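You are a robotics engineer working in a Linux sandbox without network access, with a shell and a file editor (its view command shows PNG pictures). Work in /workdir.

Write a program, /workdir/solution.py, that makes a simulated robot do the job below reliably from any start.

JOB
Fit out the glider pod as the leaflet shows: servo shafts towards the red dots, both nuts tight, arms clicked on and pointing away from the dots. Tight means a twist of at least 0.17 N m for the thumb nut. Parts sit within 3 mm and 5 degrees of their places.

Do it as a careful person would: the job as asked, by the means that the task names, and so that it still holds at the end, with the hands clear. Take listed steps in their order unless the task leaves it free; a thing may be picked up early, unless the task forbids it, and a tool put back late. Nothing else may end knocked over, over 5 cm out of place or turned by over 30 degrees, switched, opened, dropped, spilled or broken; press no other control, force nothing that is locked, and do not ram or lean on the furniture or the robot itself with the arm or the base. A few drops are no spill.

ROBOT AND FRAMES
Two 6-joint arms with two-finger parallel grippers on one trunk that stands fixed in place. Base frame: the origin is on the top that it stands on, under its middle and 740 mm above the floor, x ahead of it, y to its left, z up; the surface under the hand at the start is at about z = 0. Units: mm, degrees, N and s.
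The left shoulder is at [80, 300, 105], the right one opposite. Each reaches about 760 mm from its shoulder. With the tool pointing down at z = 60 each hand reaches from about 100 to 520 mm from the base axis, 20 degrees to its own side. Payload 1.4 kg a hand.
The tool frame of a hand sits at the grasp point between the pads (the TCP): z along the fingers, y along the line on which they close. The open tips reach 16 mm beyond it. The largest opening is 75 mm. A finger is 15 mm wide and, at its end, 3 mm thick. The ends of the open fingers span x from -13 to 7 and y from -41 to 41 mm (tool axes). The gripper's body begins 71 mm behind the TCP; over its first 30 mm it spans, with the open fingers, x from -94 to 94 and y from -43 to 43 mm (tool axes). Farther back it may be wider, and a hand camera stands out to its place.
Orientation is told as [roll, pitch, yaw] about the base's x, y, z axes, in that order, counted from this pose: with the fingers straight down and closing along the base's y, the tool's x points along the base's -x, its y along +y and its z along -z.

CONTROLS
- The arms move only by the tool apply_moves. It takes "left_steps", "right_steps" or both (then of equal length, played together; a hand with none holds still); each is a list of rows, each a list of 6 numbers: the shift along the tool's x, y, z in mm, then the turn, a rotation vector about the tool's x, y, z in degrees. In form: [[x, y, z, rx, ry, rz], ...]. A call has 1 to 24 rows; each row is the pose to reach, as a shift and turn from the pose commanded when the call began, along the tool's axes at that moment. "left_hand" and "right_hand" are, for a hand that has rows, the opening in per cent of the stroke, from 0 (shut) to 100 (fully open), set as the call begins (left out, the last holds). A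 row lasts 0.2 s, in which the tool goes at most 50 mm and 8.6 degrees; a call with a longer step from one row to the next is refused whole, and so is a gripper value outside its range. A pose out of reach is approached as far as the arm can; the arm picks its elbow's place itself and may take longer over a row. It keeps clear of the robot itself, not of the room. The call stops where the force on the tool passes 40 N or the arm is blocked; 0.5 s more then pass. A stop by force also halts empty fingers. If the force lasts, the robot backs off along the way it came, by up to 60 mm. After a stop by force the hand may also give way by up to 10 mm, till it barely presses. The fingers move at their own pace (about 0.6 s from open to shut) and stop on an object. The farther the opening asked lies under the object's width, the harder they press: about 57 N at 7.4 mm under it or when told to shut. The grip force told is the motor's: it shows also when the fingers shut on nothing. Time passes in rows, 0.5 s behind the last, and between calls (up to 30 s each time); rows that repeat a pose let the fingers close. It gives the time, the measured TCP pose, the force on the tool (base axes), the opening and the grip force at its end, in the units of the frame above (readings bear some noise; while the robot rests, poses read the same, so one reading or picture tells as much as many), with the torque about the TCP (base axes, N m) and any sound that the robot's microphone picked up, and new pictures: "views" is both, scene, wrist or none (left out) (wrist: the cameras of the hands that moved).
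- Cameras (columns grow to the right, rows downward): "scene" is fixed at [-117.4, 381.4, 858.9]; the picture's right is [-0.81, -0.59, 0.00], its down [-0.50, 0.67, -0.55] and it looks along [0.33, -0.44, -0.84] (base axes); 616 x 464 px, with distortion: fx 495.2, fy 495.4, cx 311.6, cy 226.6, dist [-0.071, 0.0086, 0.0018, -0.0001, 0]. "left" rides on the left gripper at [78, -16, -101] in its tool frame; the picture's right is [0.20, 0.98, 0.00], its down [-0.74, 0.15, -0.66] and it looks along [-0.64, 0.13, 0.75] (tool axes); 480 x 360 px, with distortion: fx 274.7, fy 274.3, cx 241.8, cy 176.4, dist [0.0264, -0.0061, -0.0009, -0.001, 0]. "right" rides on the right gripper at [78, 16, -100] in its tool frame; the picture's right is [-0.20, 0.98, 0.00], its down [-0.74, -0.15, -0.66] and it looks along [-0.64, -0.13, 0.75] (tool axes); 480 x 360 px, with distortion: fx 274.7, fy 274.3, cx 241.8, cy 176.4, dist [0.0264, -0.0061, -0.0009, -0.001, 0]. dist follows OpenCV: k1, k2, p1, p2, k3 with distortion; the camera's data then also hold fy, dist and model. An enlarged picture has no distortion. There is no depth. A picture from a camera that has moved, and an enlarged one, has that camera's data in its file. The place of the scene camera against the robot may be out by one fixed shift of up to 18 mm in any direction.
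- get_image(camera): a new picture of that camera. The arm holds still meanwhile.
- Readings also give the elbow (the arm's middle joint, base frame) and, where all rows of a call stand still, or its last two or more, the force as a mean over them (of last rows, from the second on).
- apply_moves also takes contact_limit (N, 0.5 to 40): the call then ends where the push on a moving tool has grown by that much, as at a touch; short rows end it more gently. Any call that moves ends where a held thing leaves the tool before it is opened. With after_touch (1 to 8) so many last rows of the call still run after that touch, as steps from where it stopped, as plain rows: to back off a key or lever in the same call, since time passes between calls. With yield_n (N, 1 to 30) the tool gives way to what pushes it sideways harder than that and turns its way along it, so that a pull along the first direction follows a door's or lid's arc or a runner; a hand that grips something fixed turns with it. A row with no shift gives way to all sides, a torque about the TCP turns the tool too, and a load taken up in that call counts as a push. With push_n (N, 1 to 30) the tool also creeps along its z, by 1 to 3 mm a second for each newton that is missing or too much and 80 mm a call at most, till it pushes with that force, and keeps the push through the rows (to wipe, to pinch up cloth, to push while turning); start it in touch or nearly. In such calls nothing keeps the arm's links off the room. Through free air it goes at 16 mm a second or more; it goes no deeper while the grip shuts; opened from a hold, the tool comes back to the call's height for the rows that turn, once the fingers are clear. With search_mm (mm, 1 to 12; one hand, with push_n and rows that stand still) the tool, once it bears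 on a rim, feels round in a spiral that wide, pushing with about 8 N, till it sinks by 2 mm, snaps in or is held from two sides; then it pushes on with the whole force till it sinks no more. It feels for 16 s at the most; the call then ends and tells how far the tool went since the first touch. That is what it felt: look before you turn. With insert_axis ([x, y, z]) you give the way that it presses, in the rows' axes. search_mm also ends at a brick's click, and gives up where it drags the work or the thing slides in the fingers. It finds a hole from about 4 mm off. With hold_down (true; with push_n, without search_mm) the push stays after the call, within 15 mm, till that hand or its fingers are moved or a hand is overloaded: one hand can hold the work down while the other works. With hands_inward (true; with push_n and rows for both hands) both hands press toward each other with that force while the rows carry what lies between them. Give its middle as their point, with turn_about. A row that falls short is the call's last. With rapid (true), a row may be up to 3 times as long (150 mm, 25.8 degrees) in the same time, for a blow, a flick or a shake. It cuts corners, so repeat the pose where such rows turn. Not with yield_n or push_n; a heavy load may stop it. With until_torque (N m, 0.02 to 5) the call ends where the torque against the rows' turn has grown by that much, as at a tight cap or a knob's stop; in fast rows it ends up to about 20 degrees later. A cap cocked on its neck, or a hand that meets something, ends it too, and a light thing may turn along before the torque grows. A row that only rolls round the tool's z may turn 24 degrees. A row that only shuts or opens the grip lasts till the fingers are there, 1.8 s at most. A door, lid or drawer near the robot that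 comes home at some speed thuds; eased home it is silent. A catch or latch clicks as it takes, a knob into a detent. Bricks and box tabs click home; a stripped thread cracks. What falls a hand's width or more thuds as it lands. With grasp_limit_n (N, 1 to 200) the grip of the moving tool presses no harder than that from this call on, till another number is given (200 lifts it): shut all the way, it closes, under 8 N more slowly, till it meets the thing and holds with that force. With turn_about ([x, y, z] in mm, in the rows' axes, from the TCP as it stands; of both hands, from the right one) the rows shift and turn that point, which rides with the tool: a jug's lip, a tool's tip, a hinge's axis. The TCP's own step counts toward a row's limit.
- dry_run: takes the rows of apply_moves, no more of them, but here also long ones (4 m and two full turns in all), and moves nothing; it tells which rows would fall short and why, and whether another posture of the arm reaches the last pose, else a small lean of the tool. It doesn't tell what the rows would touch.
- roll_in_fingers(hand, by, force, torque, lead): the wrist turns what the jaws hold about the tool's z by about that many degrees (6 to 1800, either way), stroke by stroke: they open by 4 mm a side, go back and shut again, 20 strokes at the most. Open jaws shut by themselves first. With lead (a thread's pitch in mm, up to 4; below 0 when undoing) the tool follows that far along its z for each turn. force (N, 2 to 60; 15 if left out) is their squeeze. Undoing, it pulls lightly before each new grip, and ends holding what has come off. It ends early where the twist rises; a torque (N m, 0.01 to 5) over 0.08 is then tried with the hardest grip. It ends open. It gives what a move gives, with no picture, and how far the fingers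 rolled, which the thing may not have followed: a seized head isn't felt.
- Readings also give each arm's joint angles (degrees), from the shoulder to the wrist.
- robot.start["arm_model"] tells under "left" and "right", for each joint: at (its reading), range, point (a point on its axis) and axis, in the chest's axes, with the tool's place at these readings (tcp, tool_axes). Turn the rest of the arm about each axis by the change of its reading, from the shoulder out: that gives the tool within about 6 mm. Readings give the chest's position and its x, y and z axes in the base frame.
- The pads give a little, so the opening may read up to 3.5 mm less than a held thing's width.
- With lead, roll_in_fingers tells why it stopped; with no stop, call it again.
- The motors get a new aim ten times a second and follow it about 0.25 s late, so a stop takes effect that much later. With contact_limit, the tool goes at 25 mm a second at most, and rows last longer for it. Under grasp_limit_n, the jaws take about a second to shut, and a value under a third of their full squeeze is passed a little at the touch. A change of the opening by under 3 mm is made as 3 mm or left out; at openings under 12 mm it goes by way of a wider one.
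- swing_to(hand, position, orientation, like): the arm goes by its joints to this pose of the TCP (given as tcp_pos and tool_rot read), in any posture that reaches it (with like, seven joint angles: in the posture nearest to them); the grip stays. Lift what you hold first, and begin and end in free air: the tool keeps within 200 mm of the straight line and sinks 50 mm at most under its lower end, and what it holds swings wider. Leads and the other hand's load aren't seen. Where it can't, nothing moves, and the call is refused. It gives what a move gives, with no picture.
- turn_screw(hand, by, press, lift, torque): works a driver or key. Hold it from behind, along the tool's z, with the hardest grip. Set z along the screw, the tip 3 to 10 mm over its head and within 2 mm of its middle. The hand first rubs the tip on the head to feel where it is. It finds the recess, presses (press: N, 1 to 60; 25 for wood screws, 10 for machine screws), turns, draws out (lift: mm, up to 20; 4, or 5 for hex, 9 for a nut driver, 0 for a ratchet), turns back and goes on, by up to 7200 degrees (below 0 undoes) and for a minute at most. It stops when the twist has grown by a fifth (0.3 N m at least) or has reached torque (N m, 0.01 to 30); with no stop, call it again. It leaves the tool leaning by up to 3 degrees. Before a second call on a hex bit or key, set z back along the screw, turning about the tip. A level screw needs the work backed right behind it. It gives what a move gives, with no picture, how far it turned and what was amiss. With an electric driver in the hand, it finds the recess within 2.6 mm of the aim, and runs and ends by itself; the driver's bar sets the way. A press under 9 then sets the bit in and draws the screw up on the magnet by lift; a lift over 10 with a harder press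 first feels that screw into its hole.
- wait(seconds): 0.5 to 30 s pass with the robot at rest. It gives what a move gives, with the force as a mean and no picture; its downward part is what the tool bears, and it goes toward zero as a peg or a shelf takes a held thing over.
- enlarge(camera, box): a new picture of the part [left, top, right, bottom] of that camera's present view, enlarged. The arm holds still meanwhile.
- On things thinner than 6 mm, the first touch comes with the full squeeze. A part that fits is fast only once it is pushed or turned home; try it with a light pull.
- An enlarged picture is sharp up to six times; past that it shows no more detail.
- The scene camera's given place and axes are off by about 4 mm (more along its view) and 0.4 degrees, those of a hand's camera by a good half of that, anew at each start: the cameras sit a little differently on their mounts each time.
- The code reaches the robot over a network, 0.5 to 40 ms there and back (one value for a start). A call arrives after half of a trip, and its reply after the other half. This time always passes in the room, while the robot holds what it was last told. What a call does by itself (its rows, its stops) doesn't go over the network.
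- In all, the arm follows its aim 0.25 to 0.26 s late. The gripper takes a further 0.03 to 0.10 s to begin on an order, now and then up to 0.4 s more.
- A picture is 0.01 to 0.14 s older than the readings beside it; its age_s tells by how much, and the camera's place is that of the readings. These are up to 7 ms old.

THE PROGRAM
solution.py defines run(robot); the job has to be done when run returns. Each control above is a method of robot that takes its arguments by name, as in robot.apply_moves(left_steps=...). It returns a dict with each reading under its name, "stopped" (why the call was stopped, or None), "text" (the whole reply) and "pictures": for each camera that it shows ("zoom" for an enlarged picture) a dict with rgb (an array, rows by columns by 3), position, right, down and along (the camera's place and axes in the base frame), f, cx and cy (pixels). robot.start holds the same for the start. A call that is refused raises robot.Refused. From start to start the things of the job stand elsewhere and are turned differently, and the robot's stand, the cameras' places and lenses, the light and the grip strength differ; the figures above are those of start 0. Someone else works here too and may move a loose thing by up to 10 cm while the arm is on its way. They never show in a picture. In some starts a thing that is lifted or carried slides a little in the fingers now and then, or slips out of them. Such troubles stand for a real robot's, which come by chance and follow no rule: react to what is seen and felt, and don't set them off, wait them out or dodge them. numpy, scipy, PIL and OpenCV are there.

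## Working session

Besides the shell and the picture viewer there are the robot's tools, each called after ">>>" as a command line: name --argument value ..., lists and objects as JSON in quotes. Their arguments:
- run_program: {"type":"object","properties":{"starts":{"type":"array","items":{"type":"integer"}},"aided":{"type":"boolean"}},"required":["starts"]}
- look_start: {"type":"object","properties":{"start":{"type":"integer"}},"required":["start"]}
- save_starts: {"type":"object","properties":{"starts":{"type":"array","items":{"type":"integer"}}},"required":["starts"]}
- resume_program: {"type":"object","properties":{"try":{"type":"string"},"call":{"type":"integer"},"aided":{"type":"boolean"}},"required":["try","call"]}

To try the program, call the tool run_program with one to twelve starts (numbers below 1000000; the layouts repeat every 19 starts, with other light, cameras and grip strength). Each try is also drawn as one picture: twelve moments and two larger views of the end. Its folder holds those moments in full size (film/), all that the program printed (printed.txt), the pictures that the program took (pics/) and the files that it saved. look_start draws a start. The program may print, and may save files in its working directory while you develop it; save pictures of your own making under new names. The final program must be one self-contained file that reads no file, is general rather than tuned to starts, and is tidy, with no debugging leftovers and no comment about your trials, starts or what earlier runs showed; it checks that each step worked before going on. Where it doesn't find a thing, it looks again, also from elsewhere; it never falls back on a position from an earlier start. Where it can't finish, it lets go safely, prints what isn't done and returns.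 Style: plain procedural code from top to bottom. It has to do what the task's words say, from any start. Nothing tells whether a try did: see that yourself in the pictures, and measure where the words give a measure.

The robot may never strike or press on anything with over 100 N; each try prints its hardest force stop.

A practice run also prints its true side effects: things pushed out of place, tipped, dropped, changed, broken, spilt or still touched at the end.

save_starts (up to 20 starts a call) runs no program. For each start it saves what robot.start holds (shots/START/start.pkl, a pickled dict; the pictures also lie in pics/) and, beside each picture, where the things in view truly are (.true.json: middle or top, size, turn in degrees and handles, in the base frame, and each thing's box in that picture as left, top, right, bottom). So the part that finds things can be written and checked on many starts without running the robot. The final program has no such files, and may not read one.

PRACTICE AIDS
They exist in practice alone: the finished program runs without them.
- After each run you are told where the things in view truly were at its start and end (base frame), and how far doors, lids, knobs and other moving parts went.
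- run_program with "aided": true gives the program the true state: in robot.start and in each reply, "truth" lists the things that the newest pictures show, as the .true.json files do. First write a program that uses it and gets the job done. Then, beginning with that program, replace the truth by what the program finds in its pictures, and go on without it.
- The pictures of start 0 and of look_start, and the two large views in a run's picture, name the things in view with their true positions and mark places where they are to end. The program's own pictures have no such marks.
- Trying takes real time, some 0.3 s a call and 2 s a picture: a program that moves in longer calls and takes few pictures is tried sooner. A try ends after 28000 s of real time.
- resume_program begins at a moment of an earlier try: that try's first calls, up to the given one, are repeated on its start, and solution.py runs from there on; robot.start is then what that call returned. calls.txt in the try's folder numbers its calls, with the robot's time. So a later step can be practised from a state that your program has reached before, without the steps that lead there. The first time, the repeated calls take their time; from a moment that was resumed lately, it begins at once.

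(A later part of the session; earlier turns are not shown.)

View /workdir/tmp/a.png

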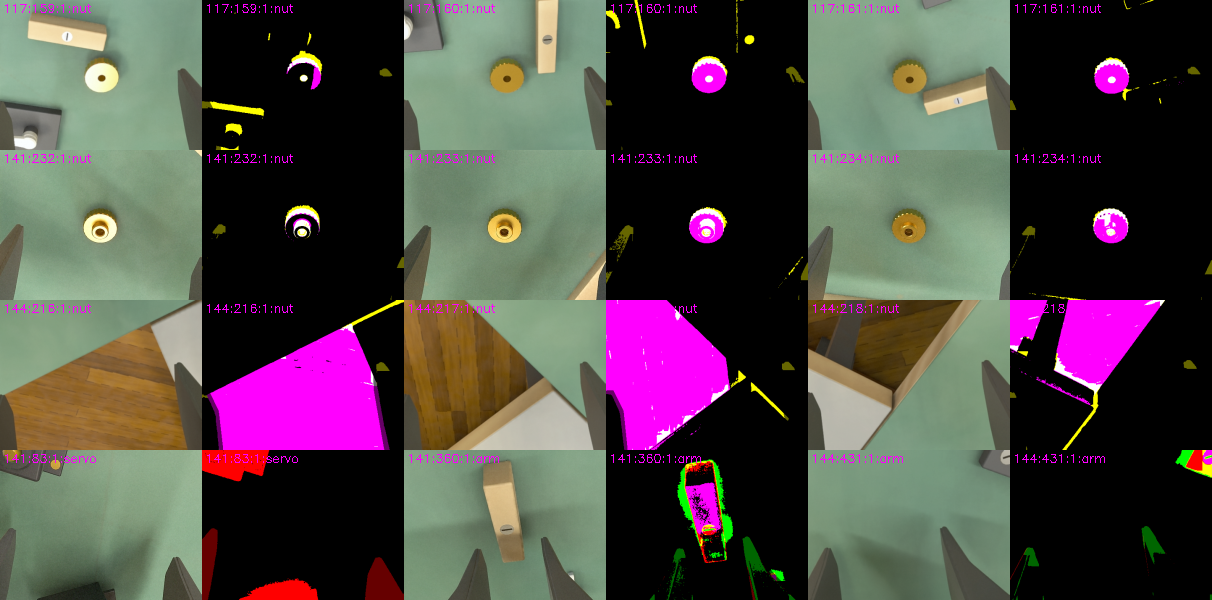

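```bash
cd /workdir && wc -l src/*.py && cat src/a_base.py
```

```text
  176 src/a_base.py
  134 src/b_edges.py
  209 src/c_vision.py
  122 src/c_wshapes.py
  225 src/d_motion.py
  282 src/e_find.py
  312 src/f_handle.py
  172 src/g_fit.py
   90 src/h_main.py
   44 src/x_dev.py
   35 src/x_drop.py
   32 src/x_drop2.py
   20 src/x_dry.py
   70 src/x_exp.py
   30 src/x_pos.py
    1 src/x_res.py
   16 src/x_t1.py
 1970 total
"""Fits out the glider pod: servos, clamp frame, thumb nuts, servo arms and battery.

Poses are 4 x 4 matrices in the base frame (mm). A hand has a read pose, which the motors report,
and a true pose, which is worked out from what its camera sees of the pod.
"""
from types import SimpleNamespace

import cv2
import numpy as np
from scipy.ndimage import maximum_filter1d
from scipy.optimize import least_squares
from scipy.spatial.transform import Rotation

inv, norm = np.linalg.inv, np.linalg.norm


# ---------------------------------------------------------------- poses

def shifted(x=0.0, y=0.0, z=0.0, rx=0.0, ry=0.0, rz=0.0):
    """The pose of a shift and a rotation vector in degrees."""
    pose = np.eye(4)
    pose[:3, :3] = cv2.Rodrigues(np.radians([rx, ry, rz]))[0]
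    pose[:3, 3] = x, y, z
    return pose


def as_step(pose):
    """The six numbers that shifted() turns into this pose."""
    return np.r_[pose[:3, 3], Rotation.from_matrix(pose[:3, :3]).as_rotvec(degrees=True)]


def turned_about(point, turn):
    pose = shifted(0, 0, 0, *turn)
    pose[:3, 3] = point - pose[:3, :3] @ point
    return pose


def carried(pose, points):
    return np.asarray(points, float) @ pose[:3, :3].T + pose[:3, 3]


def yaw_of(pose):
    return np.degrees(np.arctan2(pose[1, 0], pose[0, 0]))


def tilt_of(pose):
    return np.degrees(np.arccos(min(1.0, abs(pose[2, 2]))))


def levelled(pose):
    return shifted(*pose[:3, 3], rz=yaw_of(pose))


def raised(pose, height):
    return shifted(z=height) @ pose


def apart(one, other):
    """The level distance between two poses."""
    return norm(one[:2, 3] - other[:2, 3])


def wrapped(angle):
    return (angle + 180) % 360 - 180


DOWN = shifted(ry=180)   # the tool with its fingers down and its camera looking along +x


# ---------------------------------------------------------------- the arms' kinematics

CAMERA_PLACE = {"left": (78.3, -15.8, -100.7), "right": (78.3, 15.8, -100.7)}
# Spread of the errors: six joint offsets, four joints' sag, the base's shift and tilt, the camera's seat.
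ERROR_SPREAD = np.r_[3, 1.5, 1.5, 2, 2, 2.5, 0.2, 0.3, 1.0, 1.0, 16, 16, 4, 0.8, 0.8, 1.5, 0.7, 1.0, [0.3] * 3]


def new_hand(start, name):
    model = start["arm_model"][name]
    real = [i for i, axis in enumerate(model["axis"]) if any(axis)]
    chest = np.array(start["chest position"])
    axes = np.array(model["axis"])[real]
    tool = np.eye(4)
    tool[:3, :3] = Rotation.from_matrix(np.array(model["tool_axes"]).T).as_matrix()
    tool[:3, 3] = chest + model["tcp"]
    hand = SimpleNamespace(
        name=name, side=1 if name == "left" else -1, real=real, tool_at=tool,
        at=np.array(model["at"])[real], limits=np.array(model["range"])[real],
        points=np.array(model["point"])[real] + chest, axes=axes / norm(axes, axis=1)[:, None],
        errors=np.zeros(len(ERROR_SPREAD)), sightings=[], patch=np.eye(4), held=None)
    take_readings(hand, start)
    hand.mount = inv(hand.read) @ stated_camera(start["pictures"][name])
    hand.mount[:3, 3] = CAMERA_PLACE[name]
    return hand


def take_readings(hand, reply):
    hand.read = shifted(*reply[hand.name + "_tcp_pos"])
    hand.read[:3, :3] = Rotation.from_euler("xyz", reply[hand.name + "_tool_rot"], degrees=True).as_matrix()
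    hand.read = hand.read @ DOWN
    hand.joints = np.array(reply[hand.name + "_joint angles"])[hand.real]
    hand.width = reply[hand.name + "_gripper_width"]
    if hand.held:
        hand.held.pose = true_tool(hand) @ hand.held.in_hand


def stated_camera(picture):
    pose = shifted(*picture["position"])
    pose[:3, :3] = Rotation.from_matrix(np.c_[picture["right"], picture["down"], picture["along"]]).as_matrix()
    return pose


def chain(hand, joints):
    """The tool's pose at these joint angles, and a point on each joint's axis and its direction."""
    pose, points, axes = np.eye(4), [], []
    for point, axis, angle in zip(hand.points, hand.axes, joints - hand.at):
        points.append(pose[:3, :3] @ point + pose[:3, 3])
        axes.append(pose[:3, :3] @ axis)
        pose = pose @ turned_about(point, axis * angle)
    return pose @ hand.tool_at, np.array(points), np.array(axes)


def arm_error(posture, errors):
    """What takes a read pose to the true one in this posture, as chain() gives it."""
    tool, points, axes = posture
    weight_at = carried(tool, (-35, 0, -120))
    loads = np.cross(weight_at - points, (0, 0, -0.012))
    angles = errors[:6] + np.r_[0, errors[6:10], 0] * (loads * axes).sum(1)
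    pose = shifted(*errors[10:13]) @ turned_about(points[0], (*errors[13:15], 0))
    for point, axis, angle in zip(points, axes, angles):
        pose = pose @ turned_about(point, axis * angle)
    return pose


def true_pose(hand, posture, read):
    return hand.patch @ arm_error(posture, hand.errors) @ read @ shifted(*hand.errors[15:])


def true_tool(hand):
    return true_pose(hand, chain(hand, hand.joints), hand.read)


def bearing(hand, point):
    """The direction from the arm's base to a point, in degrees."""
    return np.degrees(np.arctan2(point[1] - hand.points[0, 1], point[0] - hand.points[0, 0]))


def solve(hand, pose, margin=3.0):
    """The joint angles that bring the true tool to this pose, or None where they come within the margin of a limit."""
    azimuth = bearing(hand, carried(pose, (-44, 0, 0)))
    roll = wrapped(yaw_of(pose @ DOWN) - azimuth)
    if abs(roll) > 150:
        return None
    joints = np.array([azimuth * hand.axes[0, 2], 25, 85, 60, 90, roll * hand.axes[5, 2]])
    for _ in range(10):
        tool, points, axes = posture = chain(hand, joints)
        now = true_pose(hand, posture, tool)
        miss = np.r_[pose[:3, 3] - now[:3, 3], np.degrees(cv2.Rodrigues(pose[:3, :3] @ now[:3, :3].T)[0][:, 0])]
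        if abs(miss).max() < 0.1:
            inside = (joints > hand.limits[:, 0] + margin) & (joints < hand.limits[:, 1] - margin)
            return joints if inside.all() and 30 < joints[2] < 150 and 25 < joints[4] < 155 else None
        slopes = np.r_[np.radians(np.cross(axes, now[:3, 3] - points)).T, axes.T]
        step = np.linalg.lstsq(slopes, miss, rcond=None)[0]
        joints = joints + step * min(1, 30 / abs(step).max())
    return None


def calibrate(hand):
    """Fits the arm's errors to all places where its camera was found to be."""
    def misses(errors):
        rows = [errors / ERROR_SPREAD]
        for posture, read, seen in hand.sightings:
            miss = as_step(inv(seen) @ arm_error(posture, errors) @ read @ shifted(*errors[15:]))
            rows.append(miss / (0.5, 0.5, 0.5, 0.2, 0.2, 0.15))
        return np.concatenate(rows)
    hand.errors = least_squares(misses, hand.errors, loss="soft_l1", f_scale=2.0, max_nfev=8).x
    hand.patch = np.eye(4)
```

```bash
cd /workdir && cat src/c_vision.py src/c_wshapes.py
```

```text
# ---------------------------------------------------------------- fitting outlines to pictures

def pixels(view, points):
    """Where points, given in the camera's frame, lie in its picture."""
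    depth = np.maximum(points[..., 2], 1.0)
    x, y = points[..., 0] / depth, points[..., 1] / depth
    k1, k2, p1, p2, _ = view.dist
    r2 = np.minimum(x * x + y * y, 2.0)
    grow = 1 + k1 * r2 + k2 * r2 * r2
    u = x * grow + 2 * p1 * x * y + p2 * (r2 + 2 * x * x)
    v = y * grow + 2 * p2 * x * y + p1 * (r2 + 2 * y * y)
    return np.stack([view.fx * u + view.cx, view.fy * v + view.cy], -1)


def with_yellowness(rgb):
    """The picture with a fourth channel, in which brass stands out however light or dark it mirrors."""
    return np.dstack([rgb, 110 * np.log((rgb[..., 1] + 40) / (rgb[..., 2] + 40))])


def new_view(picture, camera):
    rgb = picture["rgb"].astype(np.float32)
    return SimpleNamespace(
        rgb=rgb, channels=with_yellowness(rgb), camera=camera, fx=picture["f"], fy=picture.get("fy", picture["f"]),
        cx=picture["cx"], cy=picture["cy"], dist=np.asarray(picture.get("dist", np.zeros(5)), float), hidden=None)


def in_sight(view, uv, border=3):
    """Which of these pixels lie in the picture and are not covered by the hand."""
    rows, columns = view.rgb.shape[:2]
    u, v = uv[..., 0], uv[..., 1]
    inside = (u > border) & (u < columns - 1 - border) & (v > border) & (v < rows - 1 - border)
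    if view.hidden is not None:
        inside &= ~view.hidden[np.clip(v, 0, rows - 1).astype(int), np.clip(u, 0, columns - 1).astype(int)]
    return inside


def shows(view, point):
    seen = carried(inv(view.camera), point)
    return seen[2] > 20 and in_sight(view, pixels(view, seen))


def covered_by_hand(view, tool, width):
    """The part of the picture that the fingers and the gripper's body cover."""
    hulls = [[(x, y, z) for x in (-62, 4) for y in (-70, 70) for z in (-58, -100)]]
    for side in (-1, 1):
        sections = finger_sections(width, side)
        hulls += [np.vstack(pair) for pair in zip(sections, sections[1:])]
    mask = np.zeros(view.rgb.shape[:2], np.uint8)
    for hull in hulls:
        corners = cv2.convexHull(pixels(view, carried(inv(view.camera) @ tool, hull)).astype(np.int32))
        cv2.fillConvexPoly(mask, corners, 1)
    return cv2.dilate(mask, np.ones((round(view.fx / 110) * 2 + 1,) * 2, np.uint8)) > 0


def behind(points, eye, solids):
    """Which points are hidden from the eye by one of the solids."""
    hidden = np.zeros(len(points), bool)
    for pose, half in solids:
        start, end = carried(inv(pose), points), carried(inv(pose), eye)
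        way = np.where(abs(end - start) < 1e-6, 1e-6, end - start)
        one, other = (0.7 - half - start) / way, (half - 0.7 - start) / way
        enter, leave = np.minimum(one, other).max(1), np.maximum(one, other).min(1)
        hidden |= (enter < leave) & (leave > 0) & (enter < 1)
    return hidden


def edge_places(view, outline, pose):
    """The outline's points as the view sees them: in the thing's frame, in pixels, the way inward and pixels per mm."""
    to_camera = inv(view.camera) @ pose
    eye = inv(to_camera)[:3, 3]
    points, along, inward = outline[:, 0:3].copy(), outline[:, 3:6], outline[:, 6:9]
    facing = ((eye - points) * inward).sum(1) < 0
    points[:, 2] = np.where(facing, outline[:, 9], points[:, 2])
    seen = carried(to_camera, points)
    uv = pixels(view, seen)
    tangent = pixels(view, carried(to_camera, points + 0.1 * along)) - uv
    across = tangent[:, ::-1] * (1, -1) / np.maximum(norm(tangent, axis=1), 1e-9)[:, None]
    zoom = ((pixels(view, carried(to_camera, points + 0.1 * inward)) - uv) * across).sum(1) / 0.1
    return points, uv, across * np.sign(zoom)[:, None], abs(zoom)


def visible_part(view, outline, pose, solids):
    points, uv, _, zoom = edge_places(view, outline, pose)
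    depth = carried(inv(view.camera) @ pose, points)[:, 2]
    clear = ~behind(carried(pose, points), view.camera[:3, 3], solids)
    return outline[clear & in_sight(view, uv) & (depth > 20) & (zoom * depth > 0.25 * view.fx)]


def find_edges(view, uv, across, colours, reach):
    """How far inward from each pixel, within its reach, the colour changes most as expected; and by how much."""
    steps = np.linspace(-1, 1, 25)[None] * reach[:, None]
    half = np.maximum(0.9, reach / 10)[:, None]
    sideways = across[:, ::-1] * (1, -1)
    change = 0
    for sign in (1, -1):
        for lane in (-1, 0, 1):
            at = (uv + lane * sideways)[:, None] + across[:, None] * (steps + sign * half)[..., None]
            samples = cv2.remap(view.channels, at.astype(np.float32), None, cv2.INTER_LINEAR, borderMode=cv2.BORDER_REPLICATE)
            change = change + sign * samples / 3
    rise = np.where(colours.any(1)[:, None], np.einsum("nsc,nc->ns", change, colours), norm(change[..., :3], axis=2) / 2)
    favoured = rise * (1 - 0.4 * np.linspace(-1, 1, 25) ** 2)
    peak = np.zeros(rise.shape, bool)
    peak[:, 1:-1] = (rise[:, 1:-1] >= rise[:, :-2]) & (rise[:, 1:-1] >= rise[:, 2:])
    best = np.clip(np.argmax(np.where(peak, favoured, -1e9), 1), 1, 23)
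    row = np.arange(len(uv))
    before, top, after = rise[row, best - 1], rise[row, best], rise[row, best + 1]
    fine = np.clip(0.5 * (before - after) / np.minimum(before - 2 * top + after, -1e-6), -1, 1)
    return steps[row, best] + fine * reach / 12, np.where(peak[row, best], top, 0)


def fit(views, outline, guess, spread, reach, solids=(), pivot=np.eye(4)):
    """Moves a thing from its guessed pose till its outline lies on the edges in the views.

    spread tells how far it may be off along and about the axes of the pivot (a pose in its own frame), and
    reach (mm) how far edges are looked for at first. Points behind the solids are left out.
    Gives the pose, the share of the points in sight that found their edge, and their number.
    """
    pose, stiffness = guess, 1 / np.asarray(spread, float) ** 2
    reaches = [reach * 0.6 ** k for k in range(9) if reach * 0.6 ** k > 0.9] + [0.8, 0.8]
    nudges = [pivot @ shifted(*step) @ inv(pivot) for step in np.eye(6) * 0.01]
    parts = [visible_part(view, outline, guess, solids) for view in views]
    for reach in reaches:
        slopes, misses, scales = [], [], []
        for view, part in zip(views, parts):
            if not len(part):
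                continue
            points, uv, across, zoom = edge_places(view, part, pose)
            span = np.maximum(reach * zoom, 2.0)
            offset, rise = find_edges(view, uv, across, part[:, 10:], span)
            good = (rise > 9) & in_sight(view, uv)
            to_camera = inv(view.camera) @ pose
            moved = [((pixels(view, carried(to_camera @ nudge, points)) - uv) * across).sum(1) / 0.01 for nudge in nudges]
            slopes.append(np.array(moved).T[good])
            misses.append(offset[good])
            scales.append(span[good] / 4)
        if sum(map(len, misses)) < 6:
            return SimpleNamespace(pose=guess, share=0.0, hits=0)
        slopes, misses, scales = np.vstack(slopes), np.concatenate(misses), np.concatenate(scales)
        strayed, step = as_step(inv(guess @ pivot) @ pose @ pivot), np.zeros(6)
        for soften in (3, 2, 1.3, 1, 1):
            weights = 1 / (1 + ((misses - slopes @ step) / (scales * soften)) ** 2) ** 2 / scales ** 2
            step = np.linalg.solve(slopes.T @ (slopes * weights[:, None]) + np.diag(stiffness),
                                   slopes.T @ (weights * misses) - stiffness * strayed)
        pose = pose @ pivot @ shifted(*step) @ inv(pivot)
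    hits = int((abs(misses - slopes @ step) < 1.5 * scales).sum())
    return SimpleNamespace(pose=pose, share=hits / sum(map(len, parts)), hits=hits)


# ---------------------------------------------------------------- spotting things in a picture

def on_plane(view, uv, height):
    """Where the lines of sight through these pixels meet a level plane."""
    matrix = np.array([[view.fx, 0, view.cx], [0, view.fy, view.cy], [0, 0, 1]])
    flat = cv2.undistortPoints(np.asarray(uv, float).reshape(-1, 1, 2), matrix, view.dist)[:, 0]
    rays = np.c_[flat, np.ones(len(flat))] @ view.camera[:3, :3].T
    return view.camera[:3, 3] + rays * ((height - view.camera[2, 3]) / np.minimum(rays[:, 2], -0.05))[:, None]


def whiteness(rgb):
    return rgb.min(2)


def redness(rgb):
    return (rgb[..., 0] - rgb[..., 1]) / (rgb[..., 0] + rgb[..., 1] + 20)


def brassiness(rgb):
    return (rgb[..., 0] - rgb[..., 2]) / (rgb[..., 0] + rgb[..., 2] + 20)


def patches(view, measure, levels, height, size):
    """The poses on the table under level patches or holes of this length and width."""
    values, found = measure(cv2.GaussianBlur(view.rgb, (0, 0), 0.7)), []
    for level in levels:
        for contour in cv2.findContours((values > level).astype(np.uint8), cv2.RETR_LIST, cv2.CHAIN_APPROX_SIMPLE)[0]:
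            if cv2.contourArea(contour) < 25 or not in_sight(view, contour[:, 0], 0).all():
                continue
            (x, y), sides, angle = cv2.minAreaRect(on_plane(view, contour, height)[:, :2].astype(np.float32))
            pose = shifted(x, y, rz=angle if sides[0] > sides[1] else angle + 90)
            fitting = (abs(np.sort(sides)[::-1] - size) < 2 + 0.25 * np.array(size)).all()
            if fitting and norm(view.camera[:2, 3] - (x, y)) < 450 and all(apart(pose, other) > 2 for other in found):
                found.append(pose)
    return found


# How each kind shows: a measure of colour, its levels, the patch's height and size, and the thing's poses from there.
WHITE_LEVELS = (190, 160, 130, 100, 220)
MARKS = {
    "pod": (whiteness, (100, 70, 130), DECK, (40.6, 20.6),
            [shifted(rz=turn) @ shifted(y=y) for turn in (0, 180) for y in POCKETS]),
    "servo": (whiteness, WHITE_LEVELS, 39, (19, 16), [shifted(rz=turn) @ shifted(8) for turn in (0, 90, 180, 270)]),
    "frame": (redness, (0.3,), 2, (41, 20), [shifted(0, y, rz=90) for y in POCKETS]),
    "nut": (brassiness, (0.3, 0.12, 0.5), 11, (26, 23), [shifted()]),
    "arm": (whiteness, WHITE_LEVELS, 8, (34, 14), [shifted(rz=turn) @ shifted(10.5) for turn in (0, 180)]),
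    "battery": (whiteness, WHITE_LEVELS, 29, (42, 18), [shifted()]),
}


def spot(view, kind, floor=0, spread=(4, 4, 3, 0.7, 0.7, 8)):
    """The fits of this kind's outline at all patches that could belong to it, standing at the height of the floor."""
    measure, levels, height, size, offsets = MARKS[kind]
    found = []
    for patch in patches(view, measure, levels, floor + height, size):
        fits = [fit([view], OUTLINES[kind], guess, spread, 4, solids_at(kind, guess))
                for guess in (raised(patch @ offset, floor) for offset in offsets)]
        found.append(max(fits, key=lambda one: one.hits * one.share))
    return found


# ---------------------------------------------------------------- telling how a thing lies that may have tumbled
# A shape is a list of convex pieces, each given by its corners. A stripe is a list of faces in another colour.

def prism(corners, low, high):
    return np.array([(x, y, z) for x, y in corners for z in (low, high)])


def ring(x, radius, count=16):
    return circle(x, 0, radius, 0, ANY, count=count)[:, :2]


def band(corners, low, high):
    return [np.array([(*a, low), (*b, low), (*b, high), (*a, high)]) for a, b in zip(corners, corners[1:] + corners[:1])]


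SHAPES = {
    "servo": [prism(box_corners(0, 0, 20, 10), 0, 39), prism(box_corners(0, 0, 27, 8.8), 26.8, 29.4), prism(ring(10, 3), 39, 45)],
    "nut": [prism(ring(0, 12), 5.4, 13), prism(ring(0, 4.8), 0, 5.4)],
    "arm": [prism(ring(0, 5.8), 0, 10), prism([(0, 5), (-23, 2.9), (-27, 1), (-27, -1), (-23, -2.9), (0, -5)], 6.5, 9.6)],
    "battery": [np.vstack([prism(box_corners(0, 0, 26 - x, 14.5 - y), z, 29 - z) for x, y, z in 4 - 4 * np.eye(3)])],
}
STRIPES = {
    "servo": band(box_corners(0, 0, 20, 10), 10.7, 20.6), "battery": [prism(box_corners(0, 0, 21, 8.85), 29, 29)[::2]],
    "nut": [prism(ring(0, 2.85), 0, 13)[1::2], prism(ring(0, 2.85)[::-1], 0, 13)[::2]], "arm": [prism(ring(0, 2.6)[::-1], 0, 0)[::2]],
}
CENTRES = {"servo": (0, 0, 16), "nut": (0, 0, 9), "arm": (-8, 0, 7), "battery": (0, 0, 14.5)}
# The ways a thing can lie: its turn from upright, and its turn when it is next let go on its way back there.
LIES = {kind: [SimpleNamespace(turn=turn, after=after) for turn, after in turns] for kind, turns in {
    "servo": [((90, 0, 0), (10, 0, 0)), ((-90, 0, 0), (-10, 0, 0)), ((0, 76, 0), (0, 6, 0)), ((0, -76, 0), (0, -6, 0))],
    "nut": [((0, 35, 0), (0, 0, 0)), ((0, 90, 0), (0, 10, 0)), ((0, 180, 0), (0, 95, 0))],
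    "arm": [((90, 0, 0), (12, 0, 0)), ((-90, 0, 0), (-12, 0, 0)), ((0, -16, 0), (0, 2, 0)), ((0, -180, 0), (0, -86, 0))],
    "battery": [((90, 0, 0), (15, 0, 0)), ((180, 0, 0), (105, 0, 0)), ((0, 90, 0), (0, 15, 0))],
}.items()}


def table_colour(rgb):
    red, green, blue = rgb.transpose(2, 0, 1)
    return (green > 1.07 * red + 2) & (green > 1.05 * blue) & (red > 0.45 * green)


def colour_masks(view, kind):
    """Where the view has the colours of this kind's shape, of its stripe and of its most telling part."""
    rgb = cv2.GaussianBlur(view.rgb, (0, 0), 0.6)
    table = np.median(rgb[table_colour(rgb)], 0) if table_colour(rgb).any() else rgb.mean((0, 1))
    red, light, blue = np.log((rgb + 12) / (table + 12)).transpose(2, 0, 1)
    red, blue = red - light, blue - light
    grey, azure = (red > 0.13) & (red < 0.55) & (blue > -0.15), blue - red > 0.45
    white, brass, green = grey & (light > 0.05), (red > 0) & (red < 0.8) & (blue < -0.22), (red < -0.1) & (red + blue < -0.35)
    hollow = cv2.morphologyEx(light, cv2.MORPH_BLACKHAT, np.ones((round(view.fx / 50) * 2 + 1,) * 2, np.uint8))
    return {"servo": (grey | azure | brass | (light < -0.9), azure, azure), "nut": (brass | (hollow > 0.3), hollow > 0.3, brass),
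            "arm": (grey & (light > -0.5), hollow > 0.1, white), "battery": (green | grey, white, green)}[kind]


def at_rest(kind, turn):
    """The pose of a thing that touches the table with this turn from upright, with its centre over the origin."""
    pose = shifted(0, 0, 0, *turn) @ shifted(*-np.array(CENTRES[kind]))
    return raised(pose, -carried(pose, np.vstack(SHAPES[kind]))[:, 2].min())


def painted(view, pose, pieces, votes):
    """The sum of the votes in the pixels that these pieces cover, and their number."""
    mask = np.zeros(votes.shape, np.uint8)
    for piece in pieces:
        corners = 16 * pixels(view, carried(inv(view.camera) @ pose, piece))
        cv2.fillConvexPoly(mask, cv2.convexHull(corners.astype(np.int32)), 1, shift=4)
    cast = votes[mask > 0]
    return np.array([cast.sum(), np.count_nonzero(cast)])


def likeness(ballots, kind, pose):
    """How many square mm more speak for the thing at this pose than against it, and how many it covers."""
    total = np.zeros(2)
    for view, shape_votes, stripe_votes in ballots:
        eye = carried(inv(pose), view.camera[:3, 3])
        faces = [face for face in STRIPES[kind] if np.cross(face[1] - face[0], face[2] - face[1]) @ (eye - face[0]) > 0]
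        counts = painted(view, pose, SHAPES[kind], shape_votes) + painted(view, pose, faces, stripe_votes)
        total += counts * (carried(inv(view.camera), carried(pose, CENTRES[kind]))[2] / view.fx) ** 2
    return total


def ballots_for(views, kind):
    return [(view, *(((2 * mask - 1) * ~view.hidden).astype(np.int8) for mask in colour_masks(view, kind)[:2])) for view in views]


def climb(ballots, kind, pose, ways, strides):
    """Shifts and turns a pose in these ways, by ever shorter strides, while the thing gets more like what the views show."""
    best = likeness(ballots, kind, pose)
    for stride in strides:
        for _ in range(6):
            steps = [sign * stride * np.array(way) for way in ways for sign in (1, -1)]
            poses = [shifted(*step[:3]) @ turned_about(carried(pose, CENTRES[kind]), step[3:]) @ pose for step in steps]
            scores = [likeness(ballots, kind, one) for one in poses]
            k = np.argmax(np.array(scores)[:, 0])
            if scores[k][0] <= best[0]:
                break
            best, pose = scores[k], poses[k]
    return SimpleNamespace(pose=pose, score=best[0], share=best[0] / max(best[1], 1))


def lie_at(views, kind, point):
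    """The likeliest way that a thing lies near this point. Upright, on the table or on a holder, its lie is None."""
    ballots, ways, found = ballots_for(views, kind), [(1, 0, 0, 0, 0, 0), (0, 1, 0, 0, 0, 0), (0, 0, 0, 0, 0, 4)], []
    for lie, floor in [(None, floor) for floor in (0, 8, 16)] + [(lie, 0) for lie in LIES[kind]]:
        pose = at_rest(kind, lie.turn if lie else (0, 0, 0))
        tries = [climb(ballots, kind, shifted(*point[:2], floor, rz=turn) @ pose, ways, (4,)) for turn in range(0, 360, 30)]
        found.append(climb(ballots, kind, max(tries, key=lambda one: one.score).pose, ways, (2, 1, 0.5, 0.25)))
        found[-1].lie = lie
    return max(found, key=lambda one: one.score)


def blobs(view, kind):
    """The middles of the patches that have this kind's telling colour and could be as large as it."""
    span = np.ptp(np.vstack(SHAPES[kind]), axis=0).max()
    mask = cv2.morphologyEx((colour_masks(view, kind)[2] & ~view.hidden).astype(np.uint8), cv2.MORPH_OPEN, np.ones((2, 2), np.uint8))
    found = []
    for contour in cv2.findContours(mask, cv2.RETR_EXTERNAL, cv2.CHAIN_APPROX_SIMPLE)[0]:
        (x, y), sides, _ = cv2.minAreaRect(on_plane(view, contour, CENTRES[kind][2])[:, :2].astype(np.float32))
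        if cv2.contourArea(contour) > 25 and 0.4 * span < max(sides) < 1.7 * span and norm(view.camera[:2, 3] - (x, y)) < 350:
            found.append(np.array([x, y, CENTRES[kind][2]]))
    return found
```

```bash
cd /workdir && cat src/e_find.py
```

```text
# ---------------------------------------------------------------- looking

STATIONS = [(0, 270, 150, 0), (-20, 170, 150, -50), (20, 170, 150, -50), (40, 270, 150, -50), (60, 270, 150, 0),
            (70, 170, 150, 100), (20, 170, 150, 50), (-20, 170, 150, 100)]


def look(job, hand, point=None, half=40):
    """The view of the hand's camera and, with a point, the part within half mm of it enlarged."""
    take_readings(hand, job.robot.wait(seconds=0.5))
    tool = true_tool(hand)
    views = [new_view(job.robot.get_image(camera=hand.name)["pictures"][hand.name], tool @ hand.mount)]
    if point is not None:
        seen = carried(inv(views[0].camera), point)
        size = np.clip(half * views[0].fx / max(seen[2], 50), 30, 150) * np.array([4 / 3, 1])
        middle = np.clip(pixels(views[0], seen), size, np.array(views[0].rgb.shape[1::-1]) - 1 - size)
        box = [int(value) for value in (*(middle - size), *(middle + size))]
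        views.append(new_view(job.robot.enlarge(camera=hand.name, box=box)["pictures"]["zoom"], views[0].camera))
    for view in views:
        view.hidden = covered_by_hand(view, tool, hand.width)
        view.hand, view.posture, view.read = hand, chain(hand, hand.joints), hand.read
    return views


def find_mount(job, hand):
    """Finds where the camera sits on the gripper from the open fingers in its pictures."""
    views = []
    for inward, radius, height, roll in STATIONS[:3]:
        travel(job, hand, station(hand, inward, radius, height, roll), opening=75)
        views += look(job, hand, carried(true_tool(hand), (0, 0, 0)), 45)
    for view in views:
        view.camera, view.hidden = hand.mount, None
    fingers = fit(views, finger_outline(hand.width), np.eye(4), (4, 4, 5, 0.3, 0.3, 0.3), 7)
    if fingers.share < 0.4:
        raise Unfinished("the %s camera doesn't show the fingers" % hand.name)
    hand.mount = inv(fingers.pose) @ hand.mount


def survey(job, hand, turned=0):
    """Views of the table from all stations."""
    views = []
    park_other(job, hand)
    for inward, radius, height, roll in STATIONS:
        if travel(job, hand, station(hand, inward + turned, radius, height, roll), opening=4):
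            views += look(job, hand)
    park(job, hand)
    return views


# ---------------------------------------------------------------- the pod as the arms' common measure

def new_thing(kind, pose, state, lie=None):
    """A thing that is doubtful, loose, held or fitted."""
    return SimpleNamespace(kind=kind, pose=pose, state=state, lie=lie, score=0, in_hand=None)


def forget(job, thing):
    job.things = [other for other in job.things if other is not thing]


def landmarks(job):
    """The outline of the pod with all that is fitted to it."""
    rows = []
    for thing in job.things:
        if thing.state == "fitted":
            part, place = OUTLINES[thing.kind].copy(), inv(job.pod.pose) @ thing.pose
            part[:, 9] += place[2, 3]
            part[:, 0:3] = carried(place, part[:, 0:3])
            part[:, 3:9] = (part[:, 3:9].reshape(-1, 3) @ place[:3, :3].T).reshape(-1, 6)
            rows.append(part)
    return np.vstack(rows)


def note_sighting(job, view, pod_seen):
    """Keeps where the hand was for a view that showed the pod at this pose."""
    tool = job.pod.pose @ inv(pod_seen) @ view.camera @ inv(view.hand.mount)
    view.hand.sightings = view.hand.sightings[-24:] + [(view.posture, view.read, tool)]


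def refresh(views):
    """Gives the views the camera poses that the arms' errors, as now known, lead to."""
    for view in views:
        view.camera = true_pose(view.hand, view.posture, view.read) @ view.hand.mount


def relocate(job, views, reach=3.0):
    """Corrects the hand's true pose by where its views show the pod. Tells whether they do."""
    hand = views[0].hand
    pod = fit(views, landmarks(job), job.pod.pose, (2, 2, 2, 0.5, 0.5, 0.5), reach, solids_of(job.things),
              inv(job.pod.pose) @ true_tool(hand))
    if pod.share < 0.55 or pod.hits < 60:
        return False
    note_sighting(job, views[0], pod.pose)
    hand.patch = job.pod.pose @ inv(pod.pose) @ hand.patch
    refresh(views)
    if hand.held:
        hand.held.pose = true_tool(hand) @ hand.held.in_hand
    return True


def pods_in(views):
    """For each view that shows the pod, the view and the pod's pose in it."""
    found = []
    for view in views:
        fits = [one for one in spot(view, "pod", 0, (10, 10, 15, 4, 4, 8)) if one.share > 0.7 and one.hits > 100]
        if fits:
            found.append((view, max(fits, key=lambda one: one.hits).pose))
    return found


def find_pod(job, views):
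    found = pods_in(views)
    if not found:
        return False
    first = found[0][1]
    x, y, _, _, _, turn = np.median([as_step(inv(levelled(first)) @ levelled(pose)) for _, pose in found], 0)
    job.pod = new_thing("pod", shifted(*first[:2, 3], rz=yaw_of(first)) @ shifted(x, y, rz=turn), "fitted")
    job.things.append(job.pod)
    for view, pose in found:
        note_sighting(job, view, pose)
    return True


def measure_arm(job, hand):
    """Shows the pod to the hand's camera in several postures and works out the arm's errors from that."""
    views = []
    calibrate(hand)
    for along, roll, lean in ((60, -55, 0), (-40, -90, 0), (0, -20, 20), (-60, 15, 0), (40, 55, 0), (80, 90, 15), (0, 30, 0)):
        point = carried(job.pod.pose, (0, along * hand.side, 128))
        azimuth = bearing(hand, point)
        pose = shifted(*point, rz=azimuth) @ shifted(ry=-lean) @ shifted(rz=-hand.side * roll) @ DOWN
        if travel(job, hand, lifted(hand, pose, 110), opening=75):
            views += look(job, hand)
            for view, seen in pods_in(views[-1:]):
                if apart(seen, job.pod.pose) < 40:
                    note_sighting(job, view, seen)
                    calibrate(hand)
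    if len(hand.sightings) < 3:
        raise Unfinished("the %s camera doesn't find the pod" % hand.name)
    park(job, hand)
    return views


# ---------------------------------------------------------------- the loose things and the room between them

# The share of its outline that must show: to be sure of a thing from afar, and to know it again from near.
SURE = {"servo": 0.66, "frame": 0.75, "battery": 0.88, "nut": 0.68, "arm": 0.85}
KNOWN = {"servo": 0.54, "frame": 0.62, "battery": 0.75, "nut": 0.5, "arm": 0.64}
RESTS = {"frame": 16, "arm": 16}   # the height of the holders that these wait on


def set_heights(job, heights):
    job.heights, job.wide_heights = heights, widened(heights, 8)
    job.free_distance = CELL * cv2.distanceTransform((heights == 0).astype(np.uint8), cv2.DIST_L2, 3)


def strike_off(job, thing):
    """Takes a thing off the map, leaving what it rested on."""
    under = np.any([footprint(pose, half + 12) for pose, half in solids_at(thing.kind, thing.pose)], 0)
    set_heights(job, np.where(under, np.minimum(job.heights, thing.pose[2, 3] * (thing.pose[2, 3] > 9)), job.heights))


def map_table(job, views):
    """Maps how high things stand on the table, which is where no view sees through to it, and where the leaflet is."""
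    cells = np.indices(MAP_SHAPE).transpose(1, 2, 0) * CELL + MAP_CORNER
    for view in views:
        rgb = cv2.GaussianBlur(view.rgb, (0, 0), 1.0)
        table = cv2.erode(table_colour(rgb).astype(np.uint8), np.ones((7, 7), np.uint8))
        for k, level in enumerate(LEVELS):
            seen = carried(inv(view.camera), np.dstack([cells, np.full(MAP_SHAPE, level)]))
            uv = pixels(view, seen).astype(np.float32)
            shown = (seen[..., 2] > 50) & (norm(seen, axis=2) < 600) & in_sight(view, uv)
            job.shown[k] |= shown
            job.clear[k] |= shown & (cv2.remap(table, uv, None, cv2.INTER_NEAREST) > 0)
            if not level:
                job.bright |= shown & (cv2.remap(rgb, uv, None, cv2.INTER_LINEAR)[..., 0] > 135)
    filled = job.shown & ~job.clear
    filled[3:] = np.logical_and.accumulate(filled[3:])   # nothing floats higher than this
    set_heights(job, np.where(job.shown[0], (filled * (LEVELS[:, None, None] + 5.0)).max(0), LEVELS[-1] + 5))
    strike_off(job, job.pod)   # its solids tell its shape better
    pod_x, pod_y = job.pod.pose[:2, 3]
    sheet = job.bright & filled[0] & (cells[..., 0] > pod_x + 170) & (abs(cells[..., 1] - pod_y) < 300)
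    sheet = cv2.morphologyEx(sheet.astype(np.uint8), cv2.MORPH_CLOSE, np.ones((3, 3), np.uint8))
    sheet = cv2.morphologyEx(sheet, cv2.MORPH_OPEN, np.ones((7, 13), np.uint8))
    if sheet.any():
        cv2.fillConvexPoly(sheet, cv2.convexHull(cv2.findNonZero(sheet)), 1)
        job.leaflet_distance = CELL * cv2.distanceTransform(1 - np.maximum.accumulate(sheet), cv2.DIST_L2, 3)


def settled(view, kind, pose):
    """A level pose for a fitted one. A nut's size tells its distance poorly: it is put on the table where that shows round it."""
    if kind == "nut":
        ring = pixels(view, carried(inv(view.camera) @ pose, circle(0, 0, 15, 13, ANY, count=24)[:, :3]))
        ring = ring[in_sight(view, ring)].astype(int)
        if table_colour(view.rgb)[ring[:, 1], ring[:, 0]].sum() >= 18:
            sight = carried(pose, (0, 0, 13)) - view.camera[:3, 3]
            pose = shifted(*sight * (np.clip(pose[2, 3], -2, 1) - pose[2, 3]) / sight[2]) @ pose
    return levelled(pose)


def spot_anywhere(job, view, kind):
    """The fits of this kind on its holder and, where the map shows nothing that could bear it, on the table."""
    if kind not in RESTS:
        return spot(view, kind)
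    return [one for floor in (RESTS[kind], 0) for one in spot(view, kind, floor)
            if (on_map(job.heights, one.pose[:3, 3]) > 10) == (floor > 0) or kind == "frame" and floor]


def notice(job, views):
    """Adds the loose things that the views show to those known."""
    for view in views:
        for kind in SURE:
            for one in spot_anywhere(job, view, kind):
                if one.share < SURE[kind] - 0.14 or one.hits < 0.45 * len(OUTLINES[kind]):
                    continue
                same = [t for t in job.things if t.kind == kind and apart(t.pose, one.pose) < 16]
                if not same:
                    same = [new_thing(kind, one.pose, "doubtful")]
                    job.things += same
                thing, score = same[0], one.hits * one.share / norm(view.camera[:3, 3] - one.pose[:3, 3])
                if thing.state == "doubtful" and one.share > SURE[kind]:
                    thing.state, thing.score = "loose", 0
                if thing.state in ("doubtful", "loose") and score > thing.score:
                    thing.pose, thing.score = settled(view, kind, one.pose), score


def circle_round(job, hand, point, height, opening):
    """The views of a point from three sides."""
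    park_other(job, hand)
    tools = [shifted(*point[:2], height, rz=bearing(hand, point) + roll) @ shifted(-45) @ DOWN for roll in (-75, 0, 75)]
    return [look(job, hand, point, 55) for tool in tools if travel(job, hand, lifted(hand, tool), opening)]


def examine(job, hand, kind, point):
    """Looks closely at what lies at this point, and adds it to the things if it is of this kind."""
    views = [enlarged for _, enlarged in circle_round(job, hand, point, 110, 75)]
    one = lie_at(views, kind, point) if views else None
    if one and one.share > 0.55:
        job.things = [thing for thing in job.things if thing.state != "doubtful" or apart(thing.pose, one.pose) > 25]
        job.things.append(new_thing(kind, one.pose, "loose", one.lie))
        job.things[-1].score = np.inf if one.lie else 0


def search(job, hand, kind, views):
    """Examines what the views show of this kind's colour and shape apart from the known things, and notices the rest."""
    tried = []
    for view in views if kind in LIES else []:
        for point in blobs(view, kind):
            known = [(pose, half + 3) for pose, half in solids_of(job.things)]
            if behind(point[None], view.camera[:3, 3], known)[0] or any(norm(point - other) < 20 for other in tried):
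                continue
            tried.append(point)
            one = lie_at([other for other in views if shows(other, point)][:4] or [view], kind, point)
            if one.share > 0.45:
                examine(job, hand, kind, carried(one.pose, CENTRES[kind]))
    notice(job, views)


def look_around(job, hand, thing):
    """Finds out where and how a thing lies that has got away, or may have tumbled."""
    if thing.lie or thing.kind in LIES and thing.pose[2, 3] < 6:
        forget(job, thing)
    point = thing.pose[:3, 3] * (1, 1, 0)
    search(job, hand, thing.kind, [whole for whole, _ in circle_round(job, hand, point, 135, 4)])


def take_stock(job):
    """Finds the pod, measures both arms against it, and finds the parts."""
    views = []
    for hand in job.hands:
        find_mount(job, hand)
        views += survey(job, hand)
    if not find_pod(job, views):
        views += [view for hand in job.hands for view in survey(job, hand, 12)]
        if not find_pod(job, views):
            raise Unfinished("the pod is not to be seen")
    for hand in job.hands:
        views += measure_arm(job, hand)
    refresh(views)
    map_table(job, views)
    notice(job, views)
```

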